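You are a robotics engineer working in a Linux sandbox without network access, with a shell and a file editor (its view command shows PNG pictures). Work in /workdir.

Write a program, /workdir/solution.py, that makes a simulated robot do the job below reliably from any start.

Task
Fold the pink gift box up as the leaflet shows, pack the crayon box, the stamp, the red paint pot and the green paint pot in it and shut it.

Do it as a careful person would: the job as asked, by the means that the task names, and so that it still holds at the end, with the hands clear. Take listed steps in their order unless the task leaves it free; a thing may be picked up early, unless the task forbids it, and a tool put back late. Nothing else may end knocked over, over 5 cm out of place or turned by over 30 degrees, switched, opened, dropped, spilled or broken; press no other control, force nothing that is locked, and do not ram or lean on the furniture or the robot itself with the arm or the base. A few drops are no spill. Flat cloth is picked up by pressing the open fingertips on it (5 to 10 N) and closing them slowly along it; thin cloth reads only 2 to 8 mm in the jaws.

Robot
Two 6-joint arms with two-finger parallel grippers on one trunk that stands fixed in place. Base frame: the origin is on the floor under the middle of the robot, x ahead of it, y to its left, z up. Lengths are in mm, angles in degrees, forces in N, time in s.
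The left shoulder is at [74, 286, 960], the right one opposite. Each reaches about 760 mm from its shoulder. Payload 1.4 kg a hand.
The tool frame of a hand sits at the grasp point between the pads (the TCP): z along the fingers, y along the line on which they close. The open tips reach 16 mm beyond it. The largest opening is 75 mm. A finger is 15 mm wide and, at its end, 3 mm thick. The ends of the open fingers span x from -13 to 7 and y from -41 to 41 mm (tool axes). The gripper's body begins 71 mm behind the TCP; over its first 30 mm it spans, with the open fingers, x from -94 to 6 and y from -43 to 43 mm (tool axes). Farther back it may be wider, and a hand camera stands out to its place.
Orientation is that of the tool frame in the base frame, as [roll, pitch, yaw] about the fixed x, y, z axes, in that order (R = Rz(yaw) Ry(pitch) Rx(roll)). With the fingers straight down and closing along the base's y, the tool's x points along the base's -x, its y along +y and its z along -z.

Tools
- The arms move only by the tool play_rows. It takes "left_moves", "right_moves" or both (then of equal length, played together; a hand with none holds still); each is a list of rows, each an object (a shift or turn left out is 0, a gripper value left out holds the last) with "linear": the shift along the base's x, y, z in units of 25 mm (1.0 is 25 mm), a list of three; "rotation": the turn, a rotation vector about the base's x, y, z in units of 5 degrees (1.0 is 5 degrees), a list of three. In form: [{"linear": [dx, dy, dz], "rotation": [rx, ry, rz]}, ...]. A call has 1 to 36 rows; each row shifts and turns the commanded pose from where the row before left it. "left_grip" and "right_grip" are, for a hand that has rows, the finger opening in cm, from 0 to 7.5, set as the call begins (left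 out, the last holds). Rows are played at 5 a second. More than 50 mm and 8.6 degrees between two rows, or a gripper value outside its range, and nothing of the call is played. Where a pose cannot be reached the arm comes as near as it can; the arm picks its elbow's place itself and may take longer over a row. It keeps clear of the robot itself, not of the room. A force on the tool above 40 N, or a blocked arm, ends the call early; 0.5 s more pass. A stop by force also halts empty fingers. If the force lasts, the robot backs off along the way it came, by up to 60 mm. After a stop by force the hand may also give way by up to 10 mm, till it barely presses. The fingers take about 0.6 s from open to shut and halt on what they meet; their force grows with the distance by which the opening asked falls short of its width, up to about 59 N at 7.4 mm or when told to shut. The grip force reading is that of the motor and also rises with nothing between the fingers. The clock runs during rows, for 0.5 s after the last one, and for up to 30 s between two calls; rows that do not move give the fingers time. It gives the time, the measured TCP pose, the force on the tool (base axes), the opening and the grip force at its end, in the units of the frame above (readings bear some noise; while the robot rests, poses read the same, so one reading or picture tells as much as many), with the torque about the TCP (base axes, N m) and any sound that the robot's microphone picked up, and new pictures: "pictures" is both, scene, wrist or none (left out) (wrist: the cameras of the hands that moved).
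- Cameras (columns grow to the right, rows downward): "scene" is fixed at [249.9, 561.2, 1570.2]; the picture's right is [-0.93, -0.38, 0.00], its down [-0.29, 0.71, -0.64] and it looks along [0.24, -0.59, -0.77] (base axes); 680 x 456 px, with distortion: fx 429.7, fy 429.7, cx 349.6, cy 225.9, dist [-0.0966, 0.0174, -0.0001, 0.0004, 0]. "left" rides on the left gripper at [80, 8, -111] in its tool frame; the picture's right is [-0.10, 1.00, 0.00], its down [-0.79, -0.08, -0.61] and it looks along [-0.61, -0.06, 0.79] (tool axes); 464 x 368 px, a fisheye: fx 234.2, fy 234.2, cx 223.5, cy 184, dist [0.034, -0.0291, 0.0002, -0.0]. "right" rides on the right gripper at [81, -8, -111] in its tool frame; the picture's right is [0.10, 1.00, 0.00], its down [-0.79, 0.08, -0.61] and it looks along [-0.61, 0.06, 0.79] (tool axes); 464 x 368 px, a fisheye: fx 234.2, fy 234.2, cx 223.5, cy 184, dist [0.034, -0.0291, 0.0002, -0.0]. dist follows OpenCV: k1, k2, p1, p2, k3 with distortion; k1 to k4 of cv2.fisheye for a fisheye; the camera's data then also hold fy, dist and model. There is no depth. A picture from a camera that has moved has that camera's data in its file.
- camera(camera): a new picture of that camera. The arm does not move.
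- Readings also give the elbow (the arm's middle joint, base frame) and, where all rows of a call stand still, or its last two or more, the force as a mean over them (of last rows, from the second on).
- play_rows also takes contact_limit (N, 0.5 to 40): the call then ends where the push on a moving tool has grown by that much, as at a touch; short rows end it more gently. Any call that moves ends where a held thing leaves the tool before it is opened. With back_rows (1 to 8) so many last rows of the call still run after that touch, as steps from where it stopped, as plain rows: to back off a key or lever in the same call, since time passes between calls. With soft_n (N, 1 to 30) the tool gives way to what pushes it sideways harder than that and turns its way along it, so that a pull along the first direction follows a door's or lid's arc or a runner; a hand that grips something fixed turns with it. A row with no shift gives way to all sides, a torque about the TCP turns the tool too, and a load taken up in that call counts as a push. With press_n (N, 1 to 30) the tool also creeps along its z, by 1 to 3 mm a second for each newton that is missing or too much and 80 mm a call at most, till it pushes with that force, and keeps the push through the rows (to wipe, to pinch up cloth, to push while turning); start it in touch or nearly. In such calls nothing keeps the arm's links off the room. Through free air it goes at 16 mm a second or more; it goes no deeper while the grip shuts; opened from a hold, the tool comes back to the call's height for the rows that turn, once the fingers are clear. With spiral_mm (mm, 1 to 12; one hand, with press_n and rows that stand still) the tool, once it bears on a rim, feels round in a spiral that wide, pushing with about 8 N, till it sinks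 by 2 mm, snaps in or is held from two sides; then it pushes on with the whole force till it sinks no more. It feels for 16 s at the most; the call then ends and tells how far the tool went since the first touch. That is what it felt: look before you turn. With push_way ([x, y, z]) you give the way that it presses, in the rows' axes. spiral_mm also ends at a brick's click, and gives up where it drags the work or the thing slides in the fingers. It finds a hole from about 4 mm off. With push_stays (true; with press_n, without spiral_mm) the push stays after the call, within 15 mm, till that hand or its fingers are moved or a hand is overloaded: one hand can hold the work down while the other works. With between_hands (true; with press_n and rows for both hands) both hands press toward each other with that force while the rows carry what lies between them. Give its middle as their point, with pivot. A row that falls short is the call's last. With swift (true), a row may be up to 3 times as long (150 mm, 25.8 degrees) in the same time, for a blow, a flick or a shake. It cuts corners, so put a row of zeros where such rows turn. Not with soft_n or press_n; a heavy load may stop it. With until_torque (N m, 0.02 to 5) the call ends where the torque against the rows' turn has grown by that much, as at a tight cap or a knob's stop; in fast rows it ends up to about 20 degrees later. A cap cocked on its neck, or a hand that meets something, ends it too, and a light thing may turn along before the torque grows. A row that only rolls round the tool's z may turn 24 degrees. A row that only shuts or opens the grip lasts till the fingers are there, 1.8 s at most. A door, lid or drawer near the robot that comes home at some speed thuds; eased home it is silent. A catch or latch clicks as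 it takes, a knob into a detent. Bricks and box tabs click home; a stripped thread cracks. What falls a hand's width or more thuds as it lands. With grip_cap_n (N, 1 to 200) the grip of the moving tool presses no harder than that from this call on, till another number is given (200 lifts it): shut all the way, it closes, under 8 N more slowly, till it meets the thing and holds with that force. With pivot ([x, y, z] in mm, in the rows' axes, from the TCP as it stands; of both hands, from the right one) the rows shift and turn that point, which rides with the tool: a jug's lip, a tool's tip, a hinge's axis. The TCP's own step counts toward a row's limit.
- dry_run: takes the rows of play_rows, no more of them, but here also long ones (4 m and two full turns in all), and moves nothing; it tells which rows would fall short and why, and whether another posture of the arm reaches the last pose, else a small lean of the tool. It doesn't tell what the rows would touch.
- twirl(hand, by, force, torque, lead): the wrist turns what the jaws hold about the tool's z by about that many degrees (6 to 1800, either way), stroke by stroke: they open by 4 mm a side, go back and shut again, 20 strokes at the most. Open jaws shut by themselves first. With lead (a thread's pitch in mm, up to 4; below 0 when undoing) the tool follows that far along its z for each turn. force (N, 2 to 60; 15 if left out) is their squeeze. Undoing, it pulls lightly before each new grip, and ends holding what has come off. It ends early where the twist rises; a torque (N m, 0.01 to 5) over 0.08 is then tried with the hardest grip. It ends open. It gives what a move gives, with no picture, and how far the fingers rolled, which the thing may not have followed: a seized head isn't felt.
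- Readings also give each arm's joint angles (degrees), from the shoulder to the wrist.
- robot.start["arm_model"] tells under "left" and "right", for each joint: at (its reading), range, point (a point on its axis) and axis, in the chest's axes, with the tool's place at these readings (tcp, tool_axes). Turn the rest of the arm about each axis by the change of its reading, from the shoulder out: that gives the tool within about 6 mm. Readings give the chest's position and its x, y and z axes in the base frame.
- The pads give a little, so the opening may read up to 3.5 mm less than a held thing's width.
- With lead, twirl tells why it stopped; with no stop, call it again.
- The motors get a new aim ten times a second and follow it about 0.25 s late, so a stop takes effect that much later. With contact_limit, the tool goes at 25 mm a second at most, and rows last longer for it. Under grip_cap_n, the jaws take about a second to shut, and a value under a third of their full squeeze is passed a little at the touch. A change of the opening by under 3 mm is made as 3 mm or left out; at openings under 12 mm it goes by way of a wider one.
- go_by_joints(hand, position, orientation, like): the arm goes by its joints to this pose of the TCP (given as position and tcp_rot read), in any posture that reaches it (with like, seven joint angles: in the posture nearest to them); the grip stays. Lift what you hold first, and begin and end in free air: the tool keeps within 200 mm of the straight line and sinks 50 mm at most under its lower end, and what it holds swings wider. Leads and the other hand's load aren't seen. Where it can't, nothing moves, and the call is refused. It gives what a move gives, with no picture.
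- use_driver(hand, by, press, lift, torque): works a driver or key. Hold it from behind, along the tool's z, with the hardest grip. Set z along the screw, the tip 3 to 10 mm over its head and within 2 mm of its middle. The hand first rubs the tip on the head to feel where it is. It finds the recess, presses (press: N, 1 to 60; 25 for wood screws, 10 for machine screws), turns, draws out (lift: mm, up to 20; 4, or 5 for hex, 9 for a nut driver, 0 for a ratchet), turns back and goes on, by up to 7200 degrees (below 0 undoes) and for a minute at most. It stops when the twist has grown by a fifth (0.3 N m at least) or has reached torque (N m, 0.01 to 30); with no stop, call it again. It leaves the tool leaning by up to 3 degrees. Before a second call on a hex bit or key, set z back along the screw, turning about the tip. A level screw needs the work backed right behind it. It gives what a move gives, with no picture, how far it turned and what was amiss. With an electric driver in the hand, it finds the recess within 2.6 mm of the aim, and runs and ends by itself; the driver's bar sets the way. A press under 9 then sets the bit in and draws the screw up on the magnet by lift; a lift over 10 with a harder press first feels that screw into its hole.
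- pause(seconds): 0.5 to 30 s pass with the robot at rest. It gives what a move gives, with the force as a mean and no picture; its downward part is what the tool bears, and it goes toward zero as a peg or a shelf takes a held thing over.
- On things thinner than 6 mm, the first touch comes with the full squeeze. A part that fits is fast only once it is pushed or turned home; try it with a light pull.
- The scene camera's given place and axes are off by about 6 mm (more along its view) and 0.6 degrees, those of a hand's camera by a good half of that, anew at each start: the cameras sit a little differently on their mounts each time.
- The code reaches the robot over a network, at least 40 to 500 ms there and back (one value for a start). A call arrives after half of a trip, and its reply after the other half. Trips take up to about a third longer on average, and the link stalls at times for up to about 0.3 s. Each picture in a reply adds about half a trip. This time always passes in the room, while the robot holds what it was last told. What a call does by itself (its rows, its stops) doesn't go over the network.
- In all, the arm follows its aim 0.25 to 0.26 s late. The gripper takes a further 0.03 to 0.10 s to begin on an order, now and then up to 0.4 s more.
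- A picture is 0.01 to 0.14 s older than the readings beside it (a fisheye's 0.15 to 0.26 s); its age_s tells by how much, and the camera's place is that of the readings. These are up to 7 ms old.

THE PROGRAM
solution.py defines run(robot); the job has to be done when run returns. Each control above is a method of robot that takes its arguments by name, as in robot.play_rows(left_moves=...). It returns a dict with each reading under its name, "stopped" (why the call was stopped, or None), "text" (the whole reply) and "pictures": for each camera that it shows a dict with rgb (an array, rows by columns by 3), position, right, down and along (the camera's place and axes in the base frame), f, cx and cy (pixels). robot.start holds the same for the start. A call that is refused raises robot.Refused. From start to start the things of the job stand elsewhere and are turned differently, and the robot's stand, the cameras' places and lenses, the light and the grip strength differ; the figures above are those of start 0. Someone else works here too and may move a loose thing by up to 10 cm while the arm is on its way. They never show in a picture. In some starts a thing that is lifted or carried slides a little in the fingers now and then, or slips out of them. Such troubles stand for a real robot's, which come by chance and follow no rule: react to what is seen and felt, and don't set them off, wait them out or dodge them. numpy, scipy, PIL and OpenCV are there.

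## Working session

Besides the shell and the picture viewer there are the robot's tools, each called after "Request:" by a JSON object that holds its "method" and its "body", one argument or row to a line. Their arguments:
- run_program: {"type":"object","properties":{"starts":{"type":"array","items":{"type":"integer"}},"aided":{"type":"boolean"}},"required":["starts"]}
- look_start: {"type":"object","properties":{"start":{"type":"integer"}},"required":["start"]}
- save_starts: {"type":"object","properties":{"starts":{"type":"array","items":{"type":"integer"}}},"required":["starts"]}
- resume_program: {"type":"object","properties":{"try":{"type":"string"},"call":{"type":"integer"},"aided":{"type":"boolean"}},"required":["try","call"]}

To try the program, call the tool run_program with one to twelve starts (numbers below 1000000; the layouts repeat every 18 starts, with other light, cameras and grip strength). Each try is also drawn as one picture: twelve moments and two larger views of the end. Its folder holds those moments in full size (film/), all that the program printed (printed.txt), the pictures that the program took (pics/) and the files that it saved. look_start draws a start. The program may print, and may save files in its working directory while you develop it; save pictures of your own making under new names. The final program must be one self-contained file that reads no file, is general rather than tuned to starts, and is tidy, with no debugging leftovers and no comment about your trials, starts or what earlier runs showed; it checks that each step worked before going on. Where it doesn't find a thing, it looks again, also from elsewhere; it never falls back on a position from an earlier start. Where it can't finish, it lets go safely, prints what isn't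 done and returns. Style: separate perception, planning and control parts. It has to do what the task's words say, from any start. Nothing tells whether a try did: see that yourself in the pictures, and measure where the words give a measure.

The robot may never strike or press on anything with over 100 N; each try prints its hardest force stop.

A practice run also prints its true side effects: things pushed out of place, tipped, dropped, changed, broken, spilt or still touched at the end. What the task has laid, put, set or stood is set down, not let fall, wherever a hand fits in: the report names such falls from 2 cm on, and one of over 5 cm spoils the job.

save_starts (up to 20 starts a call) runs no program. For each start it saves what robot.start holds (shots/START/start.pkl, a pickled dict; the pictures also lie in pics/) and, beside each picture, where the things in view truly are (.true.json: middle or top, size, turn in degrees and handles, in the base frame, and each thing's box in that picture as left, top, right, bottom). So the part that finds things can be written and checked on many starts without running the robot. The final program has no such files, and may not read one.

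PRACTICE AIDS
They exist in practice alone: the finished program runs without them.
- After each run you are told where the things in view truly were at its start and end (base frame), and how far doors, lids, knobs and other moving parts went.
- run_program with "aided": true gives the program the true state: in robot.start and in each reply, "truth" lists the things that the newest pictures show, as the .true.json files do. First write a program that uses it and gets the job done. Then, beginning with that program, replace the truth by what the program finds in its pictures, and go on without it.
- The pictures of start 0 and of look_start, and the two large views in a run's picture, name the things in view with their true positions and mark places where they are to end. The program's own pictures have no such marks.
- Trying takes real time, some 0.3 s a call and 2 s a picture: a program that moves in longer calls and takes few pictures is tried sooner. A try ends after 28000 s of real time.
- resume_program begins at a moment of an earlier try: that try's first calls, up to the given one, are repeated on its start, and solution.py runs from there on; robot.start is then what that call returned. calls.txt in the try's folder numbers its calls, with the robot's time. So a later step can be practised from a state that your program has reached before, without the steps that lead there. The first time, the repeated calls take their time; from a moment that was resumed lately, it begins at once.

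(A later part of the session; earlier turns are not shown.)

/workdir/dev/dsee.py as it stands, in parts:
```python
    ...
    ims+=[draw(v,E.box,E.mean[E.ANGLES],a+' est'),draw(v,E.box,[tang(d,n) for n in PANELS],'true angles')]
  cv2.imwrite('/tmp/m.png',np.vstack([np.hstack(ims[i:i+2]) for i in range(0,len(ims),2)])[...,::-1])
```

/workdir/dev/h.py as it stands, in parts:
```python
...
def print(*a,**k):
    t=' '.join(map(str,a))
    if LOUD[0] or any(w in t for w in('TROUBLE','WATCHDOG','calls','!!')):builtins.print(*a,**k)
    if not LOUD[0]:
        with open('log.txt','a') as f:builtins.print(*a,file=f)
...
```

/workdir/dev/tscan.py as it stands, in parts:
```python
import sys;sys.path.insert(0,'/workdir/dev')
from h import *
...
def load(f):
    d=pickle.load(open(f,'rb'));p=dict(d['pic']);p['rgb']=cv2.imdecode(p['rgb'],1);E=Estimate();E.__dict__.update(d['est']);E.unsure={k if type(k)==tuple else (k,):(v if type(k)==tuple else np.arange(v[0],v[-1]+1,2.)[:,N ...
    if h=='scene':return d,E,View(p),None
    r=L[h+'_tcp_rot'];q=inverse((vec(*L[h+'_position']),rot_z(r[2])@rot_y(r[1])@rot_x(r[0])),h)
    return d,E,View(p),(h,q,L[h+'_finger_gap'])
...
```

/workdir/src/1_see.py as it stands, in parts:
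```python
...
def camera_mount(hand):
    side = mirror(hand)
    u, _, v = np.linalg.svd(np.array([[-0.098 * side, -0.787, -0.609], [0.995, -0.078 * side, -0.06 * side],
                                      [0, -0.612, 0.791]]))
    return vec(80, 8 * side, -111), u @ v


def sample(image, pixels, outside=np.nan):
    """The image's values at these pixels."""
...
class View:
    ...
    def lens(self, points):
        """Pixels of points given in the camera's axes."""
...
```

```bash
cd /workdir; cat > /tmp/f.py <<'E'
import sys;sys.path.insert(0,'/workdir/dev')
from tscan import *
d,E,v,a=load('/workdir/runs/075_start17/snap086.pkl') if 0 else load('/workdir/runs/075_start17/snap101.pkl')
d2,E2,v2,a2=load('/workdir/runs/075_start17/snap030.pkl')
out=[]
for v,(h,q,g) in((v,a),(v2,a2)):
    place,axes=camera_mount(h);zs=np.arange(-80,25,.2);ys=np.arange(-70,70,.2)
    z,y=np.meshgrid(zs[::-1],ys,indexing='ij');P=np.stack([np.full(z.shape,7.),y,z],-1)
    im=sample(v.rgb,v.lens((P-place)@axes),0);im=(255*(im/255)**.6).astype(np.uint8).copy()
    for yy in range(-70,70,10):cv2.line(im,(int((yy+70)*5),0),(int((yy+70)*5),600),(0,255,0),1) if yy%20==0 else 0
    for zz in range(-80,25,20):cv2.line(im,(0,int((25-zz)*5)),(700,int((25-zz)*5)),(0,255,0),1);cv2.putText(im,str(zz),(0,int((25-zz)*5)),0,.5,(255,255,0),1)
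    out.append(im);print(h,g)
cv2.imwrite('/tmp/m.png',np.hstack(out)[...,::-1])
E
python3 /tmp/f.py
```

```text
right 0.0
left 74.9
```

View /tmp/m.png

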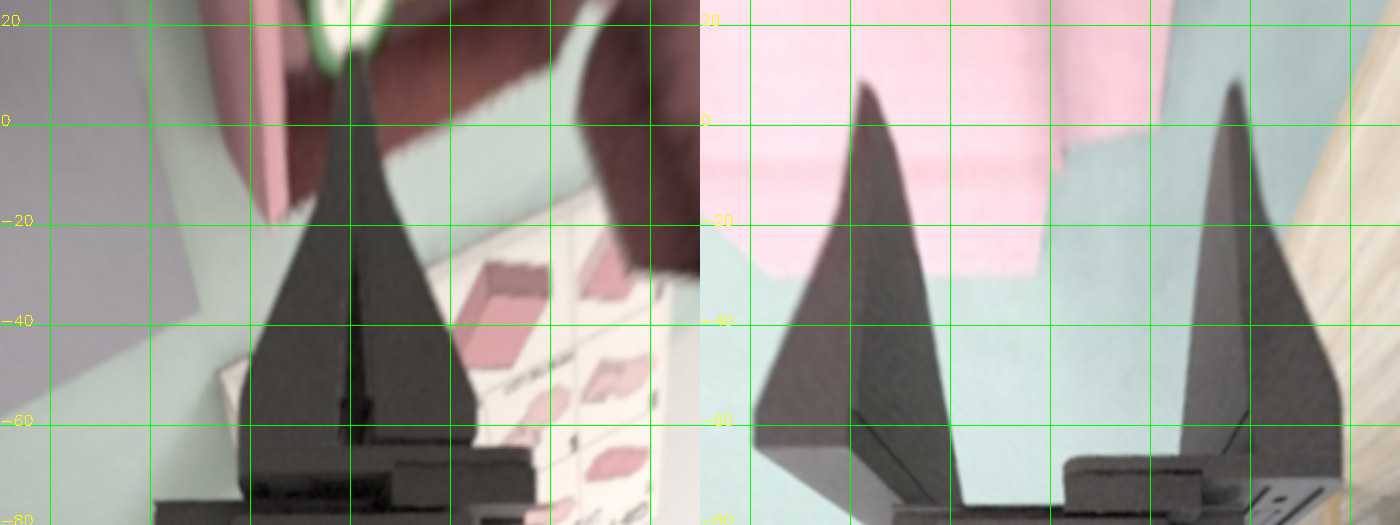

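```bash
cd /workdir; ls; wc -l src/*.py dev/h.py; ls runs | tail -20
```

```text
dev
pics
runs
shots
solution.py
src
start0
  269 src/0_head.py
  410 src/1_see.py
  440 src/2_plan.py
  194 src/3_act.py
  410 src/4_job.py
  159 dev/h.py
 1882 total
074_start14
074_start15
074_start17
074_start2
074_start3
074_start4
074_start7
074_start9
075_start1
075_start10
075_start12
075_start13
075_start16
075_start17
075_start2
075_start3
075_start5
075_start6
075_start8
075_start9
```

```bash
cd /workdir; cat src/0_head.py; cat src/2_plan.py
```

```text
"""Folds the pink gift box, packs the four goods into it and shuts it.

Lengths are in mm, angles in degrees, forces in N. A pose is (position, rotation matrix).
The box frame has its origin on the table under the middle of the box's floor, Y toward the
roll-over front wall and Z up. A panel's angle is 0 when flat and 90 when in its final place.
"""
import re
from collections import namedtuple
from contextlib import suppress

import cv2
import numpy as np
from scipy.optimize import least_squares

TABLE = 740.0
CARD = 2.6
UP = np.array([0.0, 0.0, 1.0])
HANDS = ('left', 'right')


class Trouble(Exception):
    """A step of the job could not be done."""


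# ======================================================================================
# Geometry: rotations, the arms, the blank and the goods
# ======================================================================================

def vec(*values):
    return np.array(values, float)


def unit(v):
    return v / (np.linalg.norm(v, axis=-1, keepdims=True) + 1e-12)


def cos_sin(angle):
    return vec(np.cos(np.radians(angle)), np.sin(np.radians(angle)))


def wrap(angle, period=360):
    return (angle + period / 2) % period - period / 2


def turn(rotation_vector):
    return cv2.Rodrigues(np.radians(np.array(rotation_vector, float)))[0]


def turn_of(rotation):
    """The rotation vector of a rotation matrix."""
    skew = (rotation - rotation.T)[[2, 0, 1], [1, 2, 0]] / 2
    sine, cosine = np.linalg.norm(skew), (np.trace(rotation) - 1) / 2
    if cosine < -0.99:
        return np.degrees(cv2.Rodrigues(rotation)[0].ravel())
    return unit(skew) * np.degrees(np.arctan2(sine, cosine))


def rot_x(angle):
    return turn([angle, 0, 0])


def rot_y(angle):
    return turn([0, angle, 0])


def rot_z(angle):
    return turn([0, 0, angle])


JOINT_LOW = vec(-148, -88, 2, -88, 2, -118)
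JOINT_HIGH = vec(173, 118, 175, 88, 178, 118)
JOINT_STIFFNESS = vec(80, 80, 80, 10, 10, 10)       # N m / rad
WRIST_TO_TCP = vec(44, 0, 166.3)


def mirror(hand):
    return 1 if hand == 'left' else -1


def other_hand(hand):
    return 'right' if hand == 'left' else 'left'


def shoulder(hand):
    return vec(60, 300 * mirror(hand), 960)


def arm_chain(q, hand):
    """A point on each joint's axis, the axes, and the tool's pose."""
    side = mirror(hand)
    frame = rot_z(-side * q[0])
    points = [shoulder(hand), shoulder(hand) + frame @ vec(20, 0, 0)]
    axes = [-side * UP] + [frame[:, 1]] * 3
    for angle, link in zip(q[1:4], (vec(0, 0, 264), vec(-60, 0, 245), vec(0, 0, 74))):
        frame = frame @ rot_y(angle)
        points.append(points[-1] + frame @ link)
    axes.append(-side * frame[:, 0])
    frame = frame @ rot_x(-side * (q[4] - 90)) @ rot_z(-side * q[5])
    axes.append(-side * frame[:, 2])
    points.append(points[-1])
    return np.array(points), np.array(axes), (points[-1] + frame @ WRIST_TO_TCP, frame)


def forward(q, hand):
    return arm_chain(q, hand)[2]


def inverse(pose, hand):
    """Joint angles, elbow up. A pose beyond reach gives those of the stretched arm."""
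    side = mirror(hand)
    wrist = pose[0] - pose[1] @ WRIST_TO_TCP - shoulder(hand)
    heading = np.degrees(np.arctan2(wrist[1], wrist[0]))
    frame, wrist = rot_z(-heading) @ pose[1], rot_z(-heading) @ wrist
    swing = -np.degrees(np.arcsin(np.clip(frame[1, 2], -1, 1)))
    pitch = np.degrees(np.arctan2(frame[0, 2], frame[2, 2])) % 360
    rest = (rot_y(pitch) @ rot_x(swing)).T @ frame
    roll = np.degrees(np.arctan2(rest[1, 0], rest[0, 0]))
    x, _, z = wrist - rot_y(pitch) @ vec(0, 0, 74) - vec(20, 0, 0)
    upper, lower = 264, np.hypot(245, 60)
    bend = np.arccos(np.clip((x * x + z * z - upper ** 2 - lower ** 2) / (2 * upper * lower), -1, 1))
    lift = np.degrees(np.arctan2(x, z) - np.arctan2(lower * np.sin(bend), upper + lower * np.cos(bend)))
    elbow = np.degrees(bend) + 13.76
    return vec(-side * heading, lift, elbow, pitch - lift - elbow, 90 - side * swing, -side * roll)


# Balls (x, y, z, radius) that enclose the hand, and the corners of the trunk's platform.
HAND_BALLS = np.array([[80, 0, -111, 22], [-75, 25, -86, 22], [-75, -25, -86, 22], [-10, 40, -75, 22],
                       [-10, -40, -75, 22], [-44, 0, -130, 35], [-44, 0, -170, 45], [0, 0, 0, 12]])
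PLATFORM = vec(-65, -430, 780), vec(160, 430, 852)


def joint_margin(pose, hand):
    """Degrees left to the nearest joint limit or a stretched elbow, or mm left to the trunk."""
    q, balls = inverse(pose, hand), pose[0] + HAND_BALLS[:, :3] @ pose[1].T
    clearance = np.linalg.norm(balls - np.clip(balls, *PLATFORM), axis=1) - HAND_BALLS[:, 3]
    return min((q - JOINT_LOW).min(), (JOINT_HIGH - q).min(), q[2] - 24, clearance.min())


def lever_arms(q, hand, point):
    """How the point moves (m) for each radian of each joint."""
    points, axes, _ = arm_chain(q, hand)
    return np.cross(axes, point - points) / 1000


def gravity_torques(q, hand):
    points, axes, (_, frame) = arm_chain(q, hand)
    centres = [(points[1] + points[2]) / 2, (points[2] + points[3]) / 2, (points[3] + points[4]) / 2,
               points[4] + frame @ vec(0, 0, 15), points[4] + frame @ vec(12, 0, 75)]
    torques = np.zeros(6)
    for link, (mass, centre) in enumerate(zip((1.5, 1.0, 0.45, 0.4, 0.7), centres), 2):
        torques[:link] -= 9.81e-3 * mass * np.cross(axes, centre - points)[:link, 2]
    return torques


# Hinges: parent, a point on the crease and the direction away from the parent, all in the flat blank.
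# Names ending in - and + lie toward -X and +X.
HINGES = {
    'front': (None, (0, 76.5), (0, 1)),
    'top': ('front', (0, 121.3), (0, 1)),
    'inner': ('top', (0, 128.4), (0, 1)),
    'back': (None, (0, -76.6), (0, -1)),
    'lid': ('back', (0, -121.6), (0, -1)),
    'flap': ('lid', (0, -264.7), (0, -1)),
    'side-': (None, (-86.5, 0), (-1, 0)),
    'side+': (None, (86.5, 0), (1, 0)),
    'front ear-': ('side-', (-109, 73.3), (0, 1)),
    'front ear+': ('side+', (109, 73.3), (0, 1)),
    'back ear-': ('side-', (-109, -73.3), (0, -1)),
    'back ear+': ('side+', (109, -73.3), (0, -1)),
    'wing-': ('lid', (-82, -205), (-1, 0)),
    'wing+': ('lid', (82, -205), (1, 0)),
}
PANELS = list(HINGES)


def blank_pieces():
    """Convex pieces of the blank: panel, corners, and for each edge c (cut), f (fold) or - (unused)."""
    def across(wide, y0, narrow, y1):
        return [(wide, y0), (narrow, y1), (-narrow, y1), (-wide, y0)]

    pieces = [(None, across(86.5, -76.6, 86.5, 76.5), 'ffff'),
              ('front', across(88, 76.5, 88, 121.3), 'cfc-'),
              ('top', across(86, 121.3, 84, 128.4), '----'),
              ('inner', across(83.7, 128.4, 81.5, 170.2), 'cccf'),
              ('back', across(87, -76.6, 87, -121.6), 'cfc-'),
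              ('lid', across(82, -121.6, 82, -264.7), 'fff-'),
              ('flap', across(77, -264.7, 65, -300.5), 'ccc-')]
    halves = [('inner', [(30, 170.2), (32, 173.2), (63, 173.2), (65, 170.2)], '-c--'),
              ('side', [(86.5, -73.3), (131.8, -73.3), (131.8, 73.3), (86.5, 73.3)], 'fcf-'),
              ('front ear', [(89.5, 73.3), (129.5, 73.3), (129.5, 112), (119.5, 130.4), (89.5, 130.4)], '-cccc'),
              ('back ear', [(89.5, -73.3), (129.5, -73.3), (129.5, -106.5), (119.5, -125.3), (89.5, -125.3)],
               '-cccc'),
              ('wing', [(82, -128), (95, -132.5), (104, -141.5), (118.8, -167), (118.8, -243), (82, -256)],
               'ccccc-')]
    for name, corners, kinds in halves:
        for sign, mark in ((-1, '-'), (1, '+')):
            pieces.append((name if name in HINGES else name + mark, [(sign * x, y) for x, y in corners], kinds))
    return pieces


def panel_frames(angles):
    """For the floor and then each panel, the rotation and shift from the flat blank into the box frame."""
    frames = {None: (np.eye(3), UP * CARD / 2)}
    for (name, (parent, point, out)), angle in zip(HINGES.items(), angles):
        point, fold = vec(*point, 0), turn(angle * vec(out[1], -out[0], 0))
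        rotation, shift = frames[parent]
        frames[name] = (rotation @ fold, shift + rotation @ (point - fold @ point))
    return np.array([f[0] for f in frames.values()]), np.array([f[1] for f in frames.values()])


def panel_point(name, flat, angles):
    """Where a point of the flat blank lies in the box frame, given some panels' angles by name."""
    rotations, shifts = panel_frames([angles.get(panel, 0) for panel in PANELS])
    index = PANELS.index(name) + 1
    return rotations[index] @ vec(*flat) + shifts[index]


class Blank:
    """Points along the blank's edges, and the pieces that can hide them."""

    def __init__(self):
        index = {name: i for i, name in enumerate([None] + PANELS)}
        pieces = blank_pieces()
        self.piece_frame = np.array([index[piece[0]] for piece in pieces])
        self.borders = np.zeros((len(pieces), 6, 3))
        samples = []
        for i, (name, corners, kinds) in enumerate(pieces):
            corners = np.array(corners, float)
            for k, (a, b) in enumerate(zip(corners, np.roll(corners, -1, 0))):
                length, along = np.linalg.norm(b - a), unit(b - a)
                out = vec(along[1], -along[0])
                out *= np.sign(out @ (a - corners.mean(0)))
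                self.borders[i, k] = [*out, out @ a]
                if kinds[k] != '-' and length > 10:
                    for s in np.linspace(4, length - 4, max(1, int(length / 6))):
                        samples.append([index[name], *(a + s * along), *out, kinds[k] == 'c', 0])
        samples += [[0, sign * x, 69, 0, 1, 1, 1] for sign in (-1, 1) for x in range(33, 64, 5)]
        samples = np.array(samples)
        self.frame = samples[:, 0].astype(int)
        self.point = np.pad(samples[:, 1:3], ((0, 0), (0, 1)))
        self.out = np.pad(samples[:, 3:5], ((0, 0), (0, 1)))
        self.cut, self.slot = samples[:, 5] > 0, samples[:, 6] > 0
        carried = np.zeros((len(index), len(PANELS)), bool)
        for j, name in enumerate(PANELS):
            carried[j + 1] = carried[index[HINGES[name][0]]]
            carried[j + 1, j] = True
        self.rides_on = carried[self.frame]

    def first_hit(self, rotations, shifts, eye, targets):
        """Where the ray from the eye to each target first meets the card, as a share of its length."""
        rotations, shifts = rotations[self.piece_frame], shifts[self.piece_frame]
        start = np.einsum('pij,pi->pj', rotations, eye - shifts)
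        ray = (targets - eye) @ rotations
        share = -start[:, None, 2] / (ray[..., 2] + 1e-9)
        hit = start[:, None, :2] + share[..., None] * ray[..., :2]
        outside = hit @ self.borders[..., :2].transpose(0, 2, 1) - self.borders[:, None, :, 2]
        return np.where((outside.max(-1) <= 0.3) & (share > 0), share, np.inf).min(0)


BLANK = Blank()

# What is packed, in this order: its size, the turn after which it looks the same (0 if round), the colours of its
# top's rim and middle, the fingertips' height on it, the hand's lean toward its camera and its place in the box.
Good = namedtuple('Good', 'length width height period rim middle grip lean place')
GOODS = {'green paint pot': Good(38, 38, 31, 0, 'green', 'white', 12, 15, (-49, 27)),
         'stamp': Good(40, 40, 21, 90, 'wood', 'red', 6, 15, (0, 27)),
         'red paint pot': Good(38, 38, 31, 0, 'red', 'white', 12, 15, (49, 27)),
         'crayon box': Good(95, 52, 18, 180, 'yellow', 'yellow', 5, 0, (0, -33))}
BOARD = 8.0


# ======================================================================================
# Planning: the hands' paths, in the box frame
# ======================================================================================

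TIP = vec(0, 0, 16)
BASE_FRAME = np.zeros(3)
SQUEEZE = 12

# A spot of the tool is at a point, with the tool in an attitude, and the tool exerts a force through a bearing spot.
Station = namedtuple('Station', 'point attitude spot force bearing', defaults=(TIP, None, None))
# One move through stations, with the jaws' opening, the longest step, the grip's cap and rows of rest at its end.
Stroke = namedtuple('Stroke', 'stations gap pace cap rest', defaults=(None, 45, 200, 0))

FLAP_DEPTHS = {'side': 45.3, 'wing': 36.8, 'flap': 35.8, 'top': 48.9}


def attitude(camera, toward=(0, 1), lean=0):
    """Fingers down, with the camera on one side of them and the hand leaning toward a side."""
    x = vec(camera[0], camera[1], 0)
    return turn(lean * np.cross(UP, vec(toward[0], toward[1], 0))) @ np.column_stack([x, np.cross(-UP, x), -UP])


def pad(tool, side, gap):
    """The tip of the pad of the finger that is on this side."""
    return vec(0, np.sign(tool[:2, 1] @ side[:2]) * gap / 2, 16)


def placed(station, box):
    """The pose of the tool at a station, in the base frame."""
    rotation = rot_z(box[2]) @ station.attitude
    return vec(box[0], box[1], TABLE) + rot_z(box[2]) @ station.point - rotation @ station.spot, rotation


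def least_margin(strokes, hand, box):
    return min(joint_margin(placed(station, box), hand) for stroke in strokes for station in stroke.stations)


def within_reach(station, hand, box):
    """The station, with the hand leaning toward its shoulder as far as it takes to get there."""
    toward = rot_z(-box[2]) @ unit((shoulder(hand) - placed(station, box)[0]) * [1, 1, 0])
    leaning = [station._replace(attitude=turn(lean * np.cross(UP, toward)) @ station.attitude)
               for lean in range(0, 25, 4)]
    return max(leaning, key=lambda choice: min(joint_margin(placed(choice, box), hand), 8))


def crease_of(name):
    """A point on the crease of a panel whose parent lies flat, the way out from it, and the panel's depth."""
    _, point, out = HINGES[name]
    return vec(*point, CARD / 2), vec(*out, 0), FLAP_DEPTHS[name.strip('-+')]


PINCH_LEAN, PINCH_GRIP = 25, 18
PINCH_STALL = 138       # the fold beyond which closing jaws would drag the pinning finger along


def pinch_round(name, angle, end, side, force):
    """One finger pins the card while the other draws the panel's edge up and over by a lean of the hand.

    Once the panel stands high enough the jaws overfold it to end; an upright one is also pressed down by leaning
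    back. Gives the strokes and whether they overfold it.
    """
    origin, out, depth = crease_of(name)
    back = min(50, 70 - depth * cos_sin(angle)[0])
    heel, press = origin - out * back + UP * CARD / 2, -UP * force

    def rise(lean):
        return np.degrees(np.arcsin(min(0.95, cos_sin(angle)[1] + back / depth * cos_sin(lean)[1])))

    def span(lean, above):
        return min(depth * cos_sin(above)[0] + back * cos_sin(lean)[0], 75)

    def pinned(lean, gap, force=None, share=0.0, shift=0):
        tool = attitude(side * np.cross(out, UP), -out, lean)
        spot = pad(tool, -out, gap)
        return Station(heel + shift, tool, spot, force, spot * [1, 1 - 2 * share, 1])

    last, upright = rise(PINCH_LEAN) > 56, angle >= 60
    gap = span(PINCH_LEAN, rise(PINCH_LEAN)) - (2 if last else 7)
< truncated lines 350-430 >
...)]
    return ([Stroke(above, 75), Stroke(pressing, pace=25), Stroke([pinning(shut, 0, 1)], shut, 8, 14)],
            [Stroke(pressing[-1:], 75), Stroke(pressing[::-2] + above[::-1], pace=35)])


def ear_fold(name, side_angle, ear_angle):
    """One finger swings an ear in. Then the jaws pinch it toward its side wall."""
    across, along = (1 if name[-1] == '+' else -1), (1 if 'front' in name else -1)
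    tool, wide, shut = attitude((0, along), (0, along), 25), 52, 14

    def behind(angle, clear, push, gap=wide):
        angles = {'side' + name[-1]: side_angle, name: angle}
        flat = vec(across * 116, along * np.interp(angle, [20, 90], [117 + 4 * along, 109 + 2 * along]), -clear)
        point = panel_point(name, flat, angles)
        inward = panel_point(name, flat + UP, angles) - point
        return Station(vec(*point[:2], 13), tool, pad(tool, vec(-across, 0), gap + 3) - [4, 0, 0],
                       push * inward * [1, 1, 0])

    def astride(gap, y):
        return Station(vec(across * (87 + 25 * cos_sin(side_angle)[0]), along * y, 13), tool,
                       pad(tool, vec(across, 0), gap), vec(0, -along, 0))

    def raised(station, z):
        return station._replace(point=station.point + UP * z)

    first, last, begun = behind(ear_angle, 26, 0, 0), behind(75, 16, 0, 40), min(ear_angle + 15, 60)
    return [Stroke([raised(first, 70), raised(first, 30), first], 0), Stroke([behind(begun, 8, 1)], wide, 12),
            Stroke([behind(angle, 8, 2) for angle in np.linspace(begun, 90, 5)[1:]], pace=15),
            Stroke([astride(34, 66)], 34, 12, 20), Stroke([astride(24, 60)], 24, 8, 20),
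            Stroke([astride(shut, 56)], shut, 8, 20, 2), Stroke([astride(30, 62)], 30),
            Stroke([astride(34, 84), last, raised(last, 85)], 40, 25)]


def strip_edge(angles):
    """Y and Z of the free edge of the strip that becomes the front wall."""
    return panel_point('inner', (0, 170.2, 0), angles)[1:]


def strip_lift(angles):
    """A pad pushes on the strip's edge and lifts it by friction, till it springs back no lower than a fingertip."""
    tool, edge = attitude((1, 0), (0, 1), 10), strip_edge(angles)
    spot = pad(tool, vec(0, 1), 44) - [3, 0, 0]
    bite = min(edge[1], 10)
    start = vec(0, edge[0] + 12, edge[1] - bite)
    ground = -UP * (3 if bite < 10 else 0)
    first, lifting = np.degrees(np.arctan2(edge[1], edge[0] - 76.5)), []
    for angle in np.linspace(first + 2, 72, 14):
        out, up = np.interp(angle, [5, 30], [93, 89]) * cos_sin(angle)
        push = np.interp(angle, [15, 50], [8, 4.5])
        lifting.append(Station(vec(0, 76.5 + out, up - bite), tool, spot, vec(0, -push, 1)))
    clear = lifting[-1]._replace(force=None)
    return [Stroke([Station(start + UP * z, tool, spot) for z in (70, 15)], 44),
            Stroke([Station(start, tool, spot, ground)], pace=20, rest=1),
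            Stroke([Station(start - [0, 12, 0], tool, spot, ground / 2 - [0, push, 0]) for push in (2, 5, 8)],
                   pace=15, rest=1),
            Stroke(lifting, pace=15),
            Stroke([clear, clear._replace(point=vec(0, 135, 85)), clear._replace(point=vec(0, 170, 115))], 60, 25)]


def on_strip(point, lean, gap, force=None):
    """The tip of the finger nearer to the box's middle is at a point (Y, Z) and exerts a force (Y, Z)."""
    tool = attitude((1, 0), (0, 1), lean)
    return Station(vec(0, *point), tool, pad(tool, vec(0, -1), gap + 3) - [3, 0, 0],
                   None if force is None else vec(0, *force))


def wall_raise(angles):
    """One finger pushes the lifted strip up against its stop; the other trails outside."""
    start = np.maximum(strip_edge(angles) + [14, -20], 24)
    first = np.degrees(np.arctan2(start[1], start[0] - 76.5))
    rising = [on_strip([76.5, CARD / 2] + np.interp(angle, [first, first + 25], [84, 72]) * cos_sin(angle), 26, 46,
                       3 * cos_sin(angle + 90) - [0, 1]) for angle in np.linspace(min(first + 5, 70), 80, 5)]
    return [Stroke([on_strip(start + [25, 50], 26, 46), on_strip(start, 26, 46)], 46, 40), Stroke(rising, pace=20)]


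def bent_wall_raise(angles):
    """The same for a strip that is bent already. Gives the strokes and the bend that they leave it with."""
    def touch(front, push=None, clear=0):
        more = 0.4 * (front - angles['front'])
        posed = {'front': front, 'top': min(angles['top'] + more, 88), 'inner': angles['inner'] + more}
        return on_strip(panel_point('inner', (0, 152, -2.8 - clear), posed)[1:], 22, 46,
                        push and push * cos_sin(min(sum(posed.values()) + 65, 250)))

    first, last = angles['front'], 86
    rising = [touch(front, push) for front, push in np.linspace([first, 1], [last, 6], 6)]
    return ([Stroke([touch(first, clear=55), touch(first, clear=12)], 46, 35), Stroke(rising, pace=12)],
            min(angles['top'] + angles['inner'] + 0.8 * (last - first), 140))


def wall_roll(first):
    """That finger lays the strip over the ears and swings it home, while the other comes to back the wall."""
    def tip(bend):
        posed = {'front': 90, 'top': min(0.88 * bend, 88), 'inner': bend - min(0.88 * bend, 88)}
        return panel_point('inner', (0, np.interp(bend, [0, 80, 150], [148, 156, 158]), -2.8), posed)[1:]

    strokes = []
    for bend in np.arange(164, first - 8, -8)[::-1]:
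        lean = np.interp(bend, [80, 165], [24, 0])
        gap = 46 if bend < 75 else (76 - tip(max(bend - 12, 90))[0]) / cos_sin(lean)[0]
        push = np.interp(bend, [12, 28, 90, 108], [3, 6, 8, 10]) * cos_sin(180 + bend)
        down = np.interp(bend, [110, 140], [0, 6])
        strokes.append(Stroke([on_strip(tip(bend), lean, gap, np.minimum(push, [0, -down]) - [1, 0])], gap, 12, 50))
    return strokes


def wall_squeeze():
    """The jaws slide down to the floor and shut on the doubled wall, which brings its tabs over their slots."""
    return [Stroke([on_strip((51, CARD), 0, 25, (0, -18))], 25, 10, 50, 2),
            Stroke([on_strip((51, CARD), 0, 25, (0, -3))], None, 20, 50),
            Stroke([on_strip((59, CARD), 0, 17, (0, -2))], 17, 8, 50),
            Stroke([on_strip((67, CARD), 0, 9, (0, -2))], 0, 8, 50, 2)]


def wall_release():
    return [Stroke([], 0, cap=15), Stroke([], 30), Stroke([on_strip((56.5, z), 0, 30) for z in (10, 110)], pace=30)]


def wall_press(force):
    """Both fingertips press on the front wall's top, over the tabs."""
    tool, top, spot = attitude((0, 1)), vec(0, 72, 48), TIP + [2, 0, 0]
    above = [Station(top + UP * z, tool, spot) for z in (35, 8)]
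    pressing = [Station(top, tool, spot, -UP * force * k) for k in (0.1, 0.3, 0.6, 1)]
    return [Stroke(above, 70), Stroke(pressing, pace=15, rest=2), Stroke(pressing[::-2] + above[::-1], pace=35)]


def lid_lift(angles):
    """The jaws take the flap by its faces and lift the lid, till it springs back no lower than a fingertip."""
    def gripping(back, reach=16, force=None):
        posed = {'back': back, 'lid': angles['lid'], 'flap': angles['flap']}
        return Station(panel_point('flap', (0, -264.7 - reach, 0), posed),
                       attitude((1, 0), (0, 1), sum(posed.values()) - 90), force=force)

    first, eased = angles['back'], 17
    return [Stroke([gripping(first, 78), gripping(first, 55)], 36), Stroke([gripping(first)], pace=25),
            Stroke([], 0, cap=20),
            Stroke([gripping(back, force=1.5 * UP) for back in np.linspace(first, 44, 6)[1:]], pace=35, cap=20, rest=1),
            Stroke([gripping(eased)], pace=35, cap=20), Stroke([], 60), Stroke([gripping(eased, 70)], pace=35)]


def on_lid(slope, push=0.0, clear=0.0):
    """The shut fingers bear on the lid near its edge, with back wall and lid bent by slope in all."""
    back = min(0.88 * slope, 89)
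    tool, inward = attitude((1, 0), (0, 1), np.interp(slope, [70, 180], [-30, -15])), vec(0, *cos_sin(slope - 90)) * [1, 1, -1]
    edge = panel_point('lid', (0, -264.7, -CARD / 2), {'back': back, 'lid': slope - back})
    under = slope < 72
    inset = np.interp(slope, [110, 160], [28, 45]) * (vec(0, *cos_sin(-72)) if under else vec(0, *cos_sin(-slope)))
    return Station(edge + inset - clear * (vec(0, *cos_sin(18)) if under else inward), tool,
                   pad(tool, vec(0, 1), 6) + [2, 0, 0], push * inward)


def lid_push(first, last, push=2):
    count = int(abs(last - first) / 8) + 2
    return [Stroke([on_lid(slope, push) for slope in np.linspace(first, last, count)[1:]], pace=25, rest=1)]


def lid_approach(slope):
    behind = on_lid(slope, clear=22)
    return [Stroke([behind._replace(point=behind.point - 70 * behind.attitude[:, 2]), behind], 0, 40)]


def fence(y, z, push=0.0):
    """The shut fingers, leaning away from the box, have their tips here."""
    tool = attitude((1, 0), (0, 1), 45)
    return Station(vec(0, y, z), tool, pad(tool, vec(0, -1), 6) + [2, 0, 0], vec(0, -push, 0))


CREASE_STIFFNESS = 3.6      # N mm for each degree by which a long crease would spring back


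def on_flap(slope, flap, relaxed, clear=0.0):
    """Those fingertips bear on the flap and hold both it and the lid at these angles. The flap rests at relaxed."""
    angles = {'back': 85, 'lid': slope - 85, 'flap': flap}
    point = panel_point('flap', (0, -288.7, -3 - clear), angles)
    levers = [point - panel_point('lid', (0, y, 0), angles) for y in (-264.7, -121.6)]
    springs = vec(min(flap - relaxed, 0.31 * flap + 12), min(3 * (flap - relaxed), 35))
    force = np.linalg.solve([[z, -y] for _, y, z in levers], CREASE_STIFFNESS * springs)
    return Station(point, attitude((1, 0), (0, 1), 45), TIP + [2, 0, 0], vec(0, *force))


def flap_tuck(relaxed, fold):
    """Stations that bend the flap to this fold, with its edge above the front wall, and then lower it behind it."""
    bending = [(159, flap) for flap in np.linspace(relaxed, fold, 5)[1:]] + [(160, fold)]
    return [on_flap(slope, flap, relaxed) for slope, flap in bending + [(slope, fold) for slope in (163, 166, 169, 171)]]


def lid_press():
    """The fingertips leave the flap without lifting it, and press the lid home."""
    def on_top(z, force=0):
        return Station(vec(0, 48, z), attitude((1, 0), (0, 1), 30), TIP + [2, 0, 0], -UP * force)

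    return [Stroke([fence(76, 50), fence(88, 56)], pace=8), Stroke([fence(92, 100), on_top(100)], pace=25),
            Stroke([on_top(70, 1), on_top(48, 4), on_top(48, 12)], pace=10, rest=15),
            Stroke([on_top(48, 3), on_top(58), on_top(110), on_top(120)._replace(point=vec(0, 115, 130))], pace=20)]


def back_stop(force):
    """The shut fingers stand on the table behind the back wall: the strokes that begin the hold, and that end it."""
    tool = attitude((1, 0), (0, -1), 6)

    def behind(y, z, force=None):
        return Station(vec(0, y, z), tool, TIP + [2, 0, 0], force)

    pressing = [behind(-81, 0, -UP * force * k) for k in (0.05, 0.25, 0.5, 0.75, 1)]
    return ([Stroke([behind(-60, 130), behind(-106, 90), behind(-106, 12)], 0, 35),
             Stroke([behind(-80, 8)], pace=12, rest=1), Stroke(pressing, pace=25)],
            [Stroke(pressing[::-2] + [behind(-100, 15), behind(-135, 50), behind(-150, 110)], pace=35)])


def holding(good, place, heading, force=None):
    """The jaws are about a thing whose foot is at this place, with the camera toward the heading."""
    camera = cos_sin(heading)
    return Station(place + UP * good.grip, attitude(camera, camera, good.lean), TIP + [2, 0, 0], force)


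def pick_up(good, place, heading):
    """The strokes that take a thing from above and lift it."""
    above, grip, lifted = (holding(good, place + UP * z, heading) for z in (50, 0, 62 - place[2]))
    return [Stroke([above], min(good.width + 24, 75), rest=1), Stroke([grip], pace=20, rest=1),
            Stroke([], 0, cap=SQUEEZE, rest=3), Stroke([lifted], pace=30, cap=SQUEEZE)]


def best_heading(good, place, yaw, others):
    """The heading from which the right hand can take a thing with its fingers clear of the others, or None."""
    def merit(heading):
        fingers = place[:2] + np.outer([-1, 1], cos_sin(heading + 90)) * (good.width / 2 + 14)
        room = min([np.linalg.norm(fingers - other[:2], axis=1).min() for other in others] + [42])
        return room + margins[heading] / 8 - abs(wrap(heading - 180)) / 45

    margins = {heading: least_margin(pick_up(good, place, heading), 'right', BASE_FRAME)
               for heading in np.arange(0, 360, good.period or 30) + yaw}
    return max([heading for heading in margins if margins[heading] > 7], key=merit, default=None)


def draw_nearer(good, place, yaw):
    """Both fingertips go behind a thing that lies too far off, and draw it toward the right shoulder."""
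    away = unit((place - shoulder('right'))[:2])
    offs = np.arange(4) * 90 + yaw - np.degrees(np.arctan2(away[1], away[0]))
    face = np.argmin(abs(wrap(offs)))
    if good.period:
        away = cos_sin(90 * face + yaw)
    depth, breadth = (good.width, good.length) if face % 2 else (good.length, good.width)
    tool = attitude(-away, -away, 25)

    def behind(distance, z):
        station = Station(place + [*(away * (depth / 2 + distance)), z], tool, TIP + [7, 0, 0])
        return within_reach(station, 'right', BASE_FRAME)

    return [Stroke([behind(24, 55)], breadth / 2), Stroke([behind(24, 7)], pace=20, rest=1),
            Stroke([behind(-50, 7)], pace=15, rest=1), Stroke([behind(-30, 9), behind(-30, 60)], pace=30)]


def put_down(good):
    """The strokes that set a held thing at its place in the box, and those that leave it there."""
    def over(z, force=None):
        return holding(good, vec(*good.place, CARD + z), 0, force)

    return ([Stroke([over(62)], pace=35, cap=SQUEEZE),
             Stroke([over(12), over(0, -2.5 * UP)], pace=18, cap=SQUEEZE, rest=1)],
            [Stroke([over(0)], good.width + 9, rest=1), Stroke([over(35), over(70)], pace=30, rest=1)])


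def viewpoints(target, hand, box, height=120):
    """Reachable stations from which the hand's camera sees a point, the best reachable first."""
    stations = [Station(vec(*(target - 45 * cos_sin(heading)), height), attitude(cos_sin(heading)))
                for heading in range(0, 360, 45)]
    margins = [joint_margin(placed(station, box), hand) for station in stations]
    return [stations[i] for i in np.argsort(margins)[::-1] if margins[i] > 9]


def box_places(edge):
    """The ways (x, y, yaw) that the box is slid, within the arms' reach and with its near panels on the table."""
    x, pivot, close = max(385, edge + 140), max(345, edge + 100), max(358, edge + 60)
    return {'wing': [vec(x, 380, 0)],
            'turn': [vec(x - 10, 380, -20), vec(pivot, 350, -55), vec(pivot, 300, -125), vec(x, 220, -170),
                     vec(x, 200, -180)],
            'front': [vec(close, 135, -180)], 'pack': [vec(close, 55, -180)]}


def overhead(x, y, z, heading=180):
    return [Stroke([Station(vec(x, y, z), attitude(cos_sin(heading)))], 75, rest=1)]
```

```bash
cd /workdir; sed -n 78,165p src/2_plan.py
```

```text
    last, upright = rise(PINCH_LEAN) > 56, angle >= 60
    gap = span(PINCH_LEAN, rise(PINCH_LEAN)) - (2 if last else 7)
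    if upright:
        gap = span(PINCH_LEAN, angle - PINCH_LEAN)
    elif last:
        gap = max(gap, span(PINCH_LEAN, 56) - 2)

    def held(lean):
        return gap if upright else max(gap, span(lean, rise(lean)))

    strokes = [Stroke([pinned(-2.5, 75, shift=UP * z) for z in (22 + depth * cos_sin(angle)[1], 8)], 75),
               Stroke([pinned(-2.5, 75, press * k, 0.4) for k in (0, 0.05, 0.2, 0.5, 1)], pace=20),
               Stroke([pinned(-2.5, held(0), press, 0.2)], gap, 30, PINCH_GRIP),
               Stroke([pinned(lean, held(lean), press) for lean in np.linspace(0, PINCH_LEAN, 10)[1:]],
                      None, 49, PINCH_GRIP)]
    if last:
        fold = PINCH_STALL if upright else end
        shut = (CARD / 2 * (1 + cos_sin(fold)[0]) + back * cos_sin(fold)[1]) / cos_sin(fold - PINCH_LEAN)[1]
        strokes += [Stroke([pinned(PINCH_LEAN, g, press - 2 * out)], g, 8, PINCH_GRIP)
                    for g in np.linspace(gap, shut, int(np.ceil((gap - shut) / 13)) + 1)[1:]]
    if upright:
        radius = np.linalg.norm([back, CARD / 2] - shut * cos_sin(PINCH_LEAN) * [1, -1])
        for fold in np.linspace(PINCH_STALL, end, 3)[1:]:
            run, height = radius * cos_sin(fold - 3) + [back, -CARD / 2]
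            g, lean = np.hypot(run, height), np.degrees(np.arctan2(height, run))
            strokes.append(Stroke([pinned(lean, g, press, 0.35)], g, 15, PINCH_GRIP, 1))
        strokes += [Stroke([], cap=PINCH_GRIP, rest=30), Stroke([pinned(PINCH_LEAN, shut, press * 0.8, 0.1)], shut, 25)]
    elif last:
        strokes[-1] = strokes[-1]._replace(rest=8)
    wide = 68 if last else 75
    return strokes + [Stroke([pinned(20, wide, press * 0.6)], wide, 49),
                      Stroke([pinned(15, wide, -3 * UP), pinned(15, wide, shift=12 * UP),
                              pinned(0, wide, shift=75 * UP)], pace=40)], last


def drag(box, shift):
    """The open fingertips press on the flat blank and take it along by this shift. In the base frame."""
    start, tool = vec(*box[:2], CARD), attitude((0, 1))
    goal, press = start + shift, -12 * UP
    return [Stroke([Station(start + UP * z, tool) for z in (60, 8)], 60),
            Stroke([Station(start, tool, force=press * k) for k in (0, 0.3, 1)], pace=20),
            Stroke([Station(goal, tool, force=press + 4 * unit(shift))], pace=15, rest=1),
            Stroke([Station(goal, tool, force=press * 0.3)] + [Station(goal + UP * z, tool) for z in (10, 80)], 75, 30)]


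def wall_grip(name, angle, side, height):
    """The station at which the jaws are on the two faces of a raised side wall, this far from its crease."""
    origin, out, _ = crease_of(name)
    angle = np.clip(angle, 84, 96)
    return Station(origin + height * (cos_sin(angle) @ [out, UP]), attitude((0, side), out, 90 - angle))


def slide_path(grip, box, goals):
    """Stations in the base frame that take the gripped box through these places."""
    stations = []
    for goal in goals:
        for place in np.linspace(box, goal, int(abs((goal - box) / [40, 40, 8]).max()) + 2)[1:]:
            stations.append(Station(vec(*place[:2], 0) + rot_z(place[2]) @ grip.point, rot_z(place[2]) @ grip.attitude))
        box = goal
    return stations


def hold_down(place, tool, force):
    """The shut jaws press on the box's floor: the strokes that begin the hold, and those that end it."""
    point = vec(*place, CARD)
    above = [Station(point - tool[:, 2] * away, tool) for away in (100, 12)]
    pressing = [Station(point, tool, force=-UP * force * k) for k in (0, 0.1, 0.25, 0.5, 0.75, 1)]
    return [Stroke(above, 0), Stroke(pressing, pace=25)], [Stroke(pressing[::-2] + above[::-1], pace=35)]


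def brace(force, shut=61):
    """One finger pins the floor and the other sets a side upright, as a stop for the front wall.

    Gives the strokes that begin the hold, and those that end it.
    """
    tool, heel = attitude((0, -1), (-0.17, -0.985), 25), vec(28, -45, CARD)

    def pinning(gap, z=0, share=None):
        return Station(heel + UP * z, tool, pad(tool, vec(-1, 0), gap) + [6, 0, 0],
                       None if share is None else -UP * force * share)

    above = [pinning(75, z) for z in (100, 12)]
    pressing = [pinning(75, 0, share) for share in (0, 0.1, 0.25, 0.5, 0.75, 1)]
    return ([Stroke(above, 75), Stroke(pressing, pace=25), Stroke([pinning(shut, 0, 1)], shut, 8, 14)],
            [Stroke(pressing[-1:], 75), Stroke(pressing[::-2] + above[::-1], pace=35)])
```

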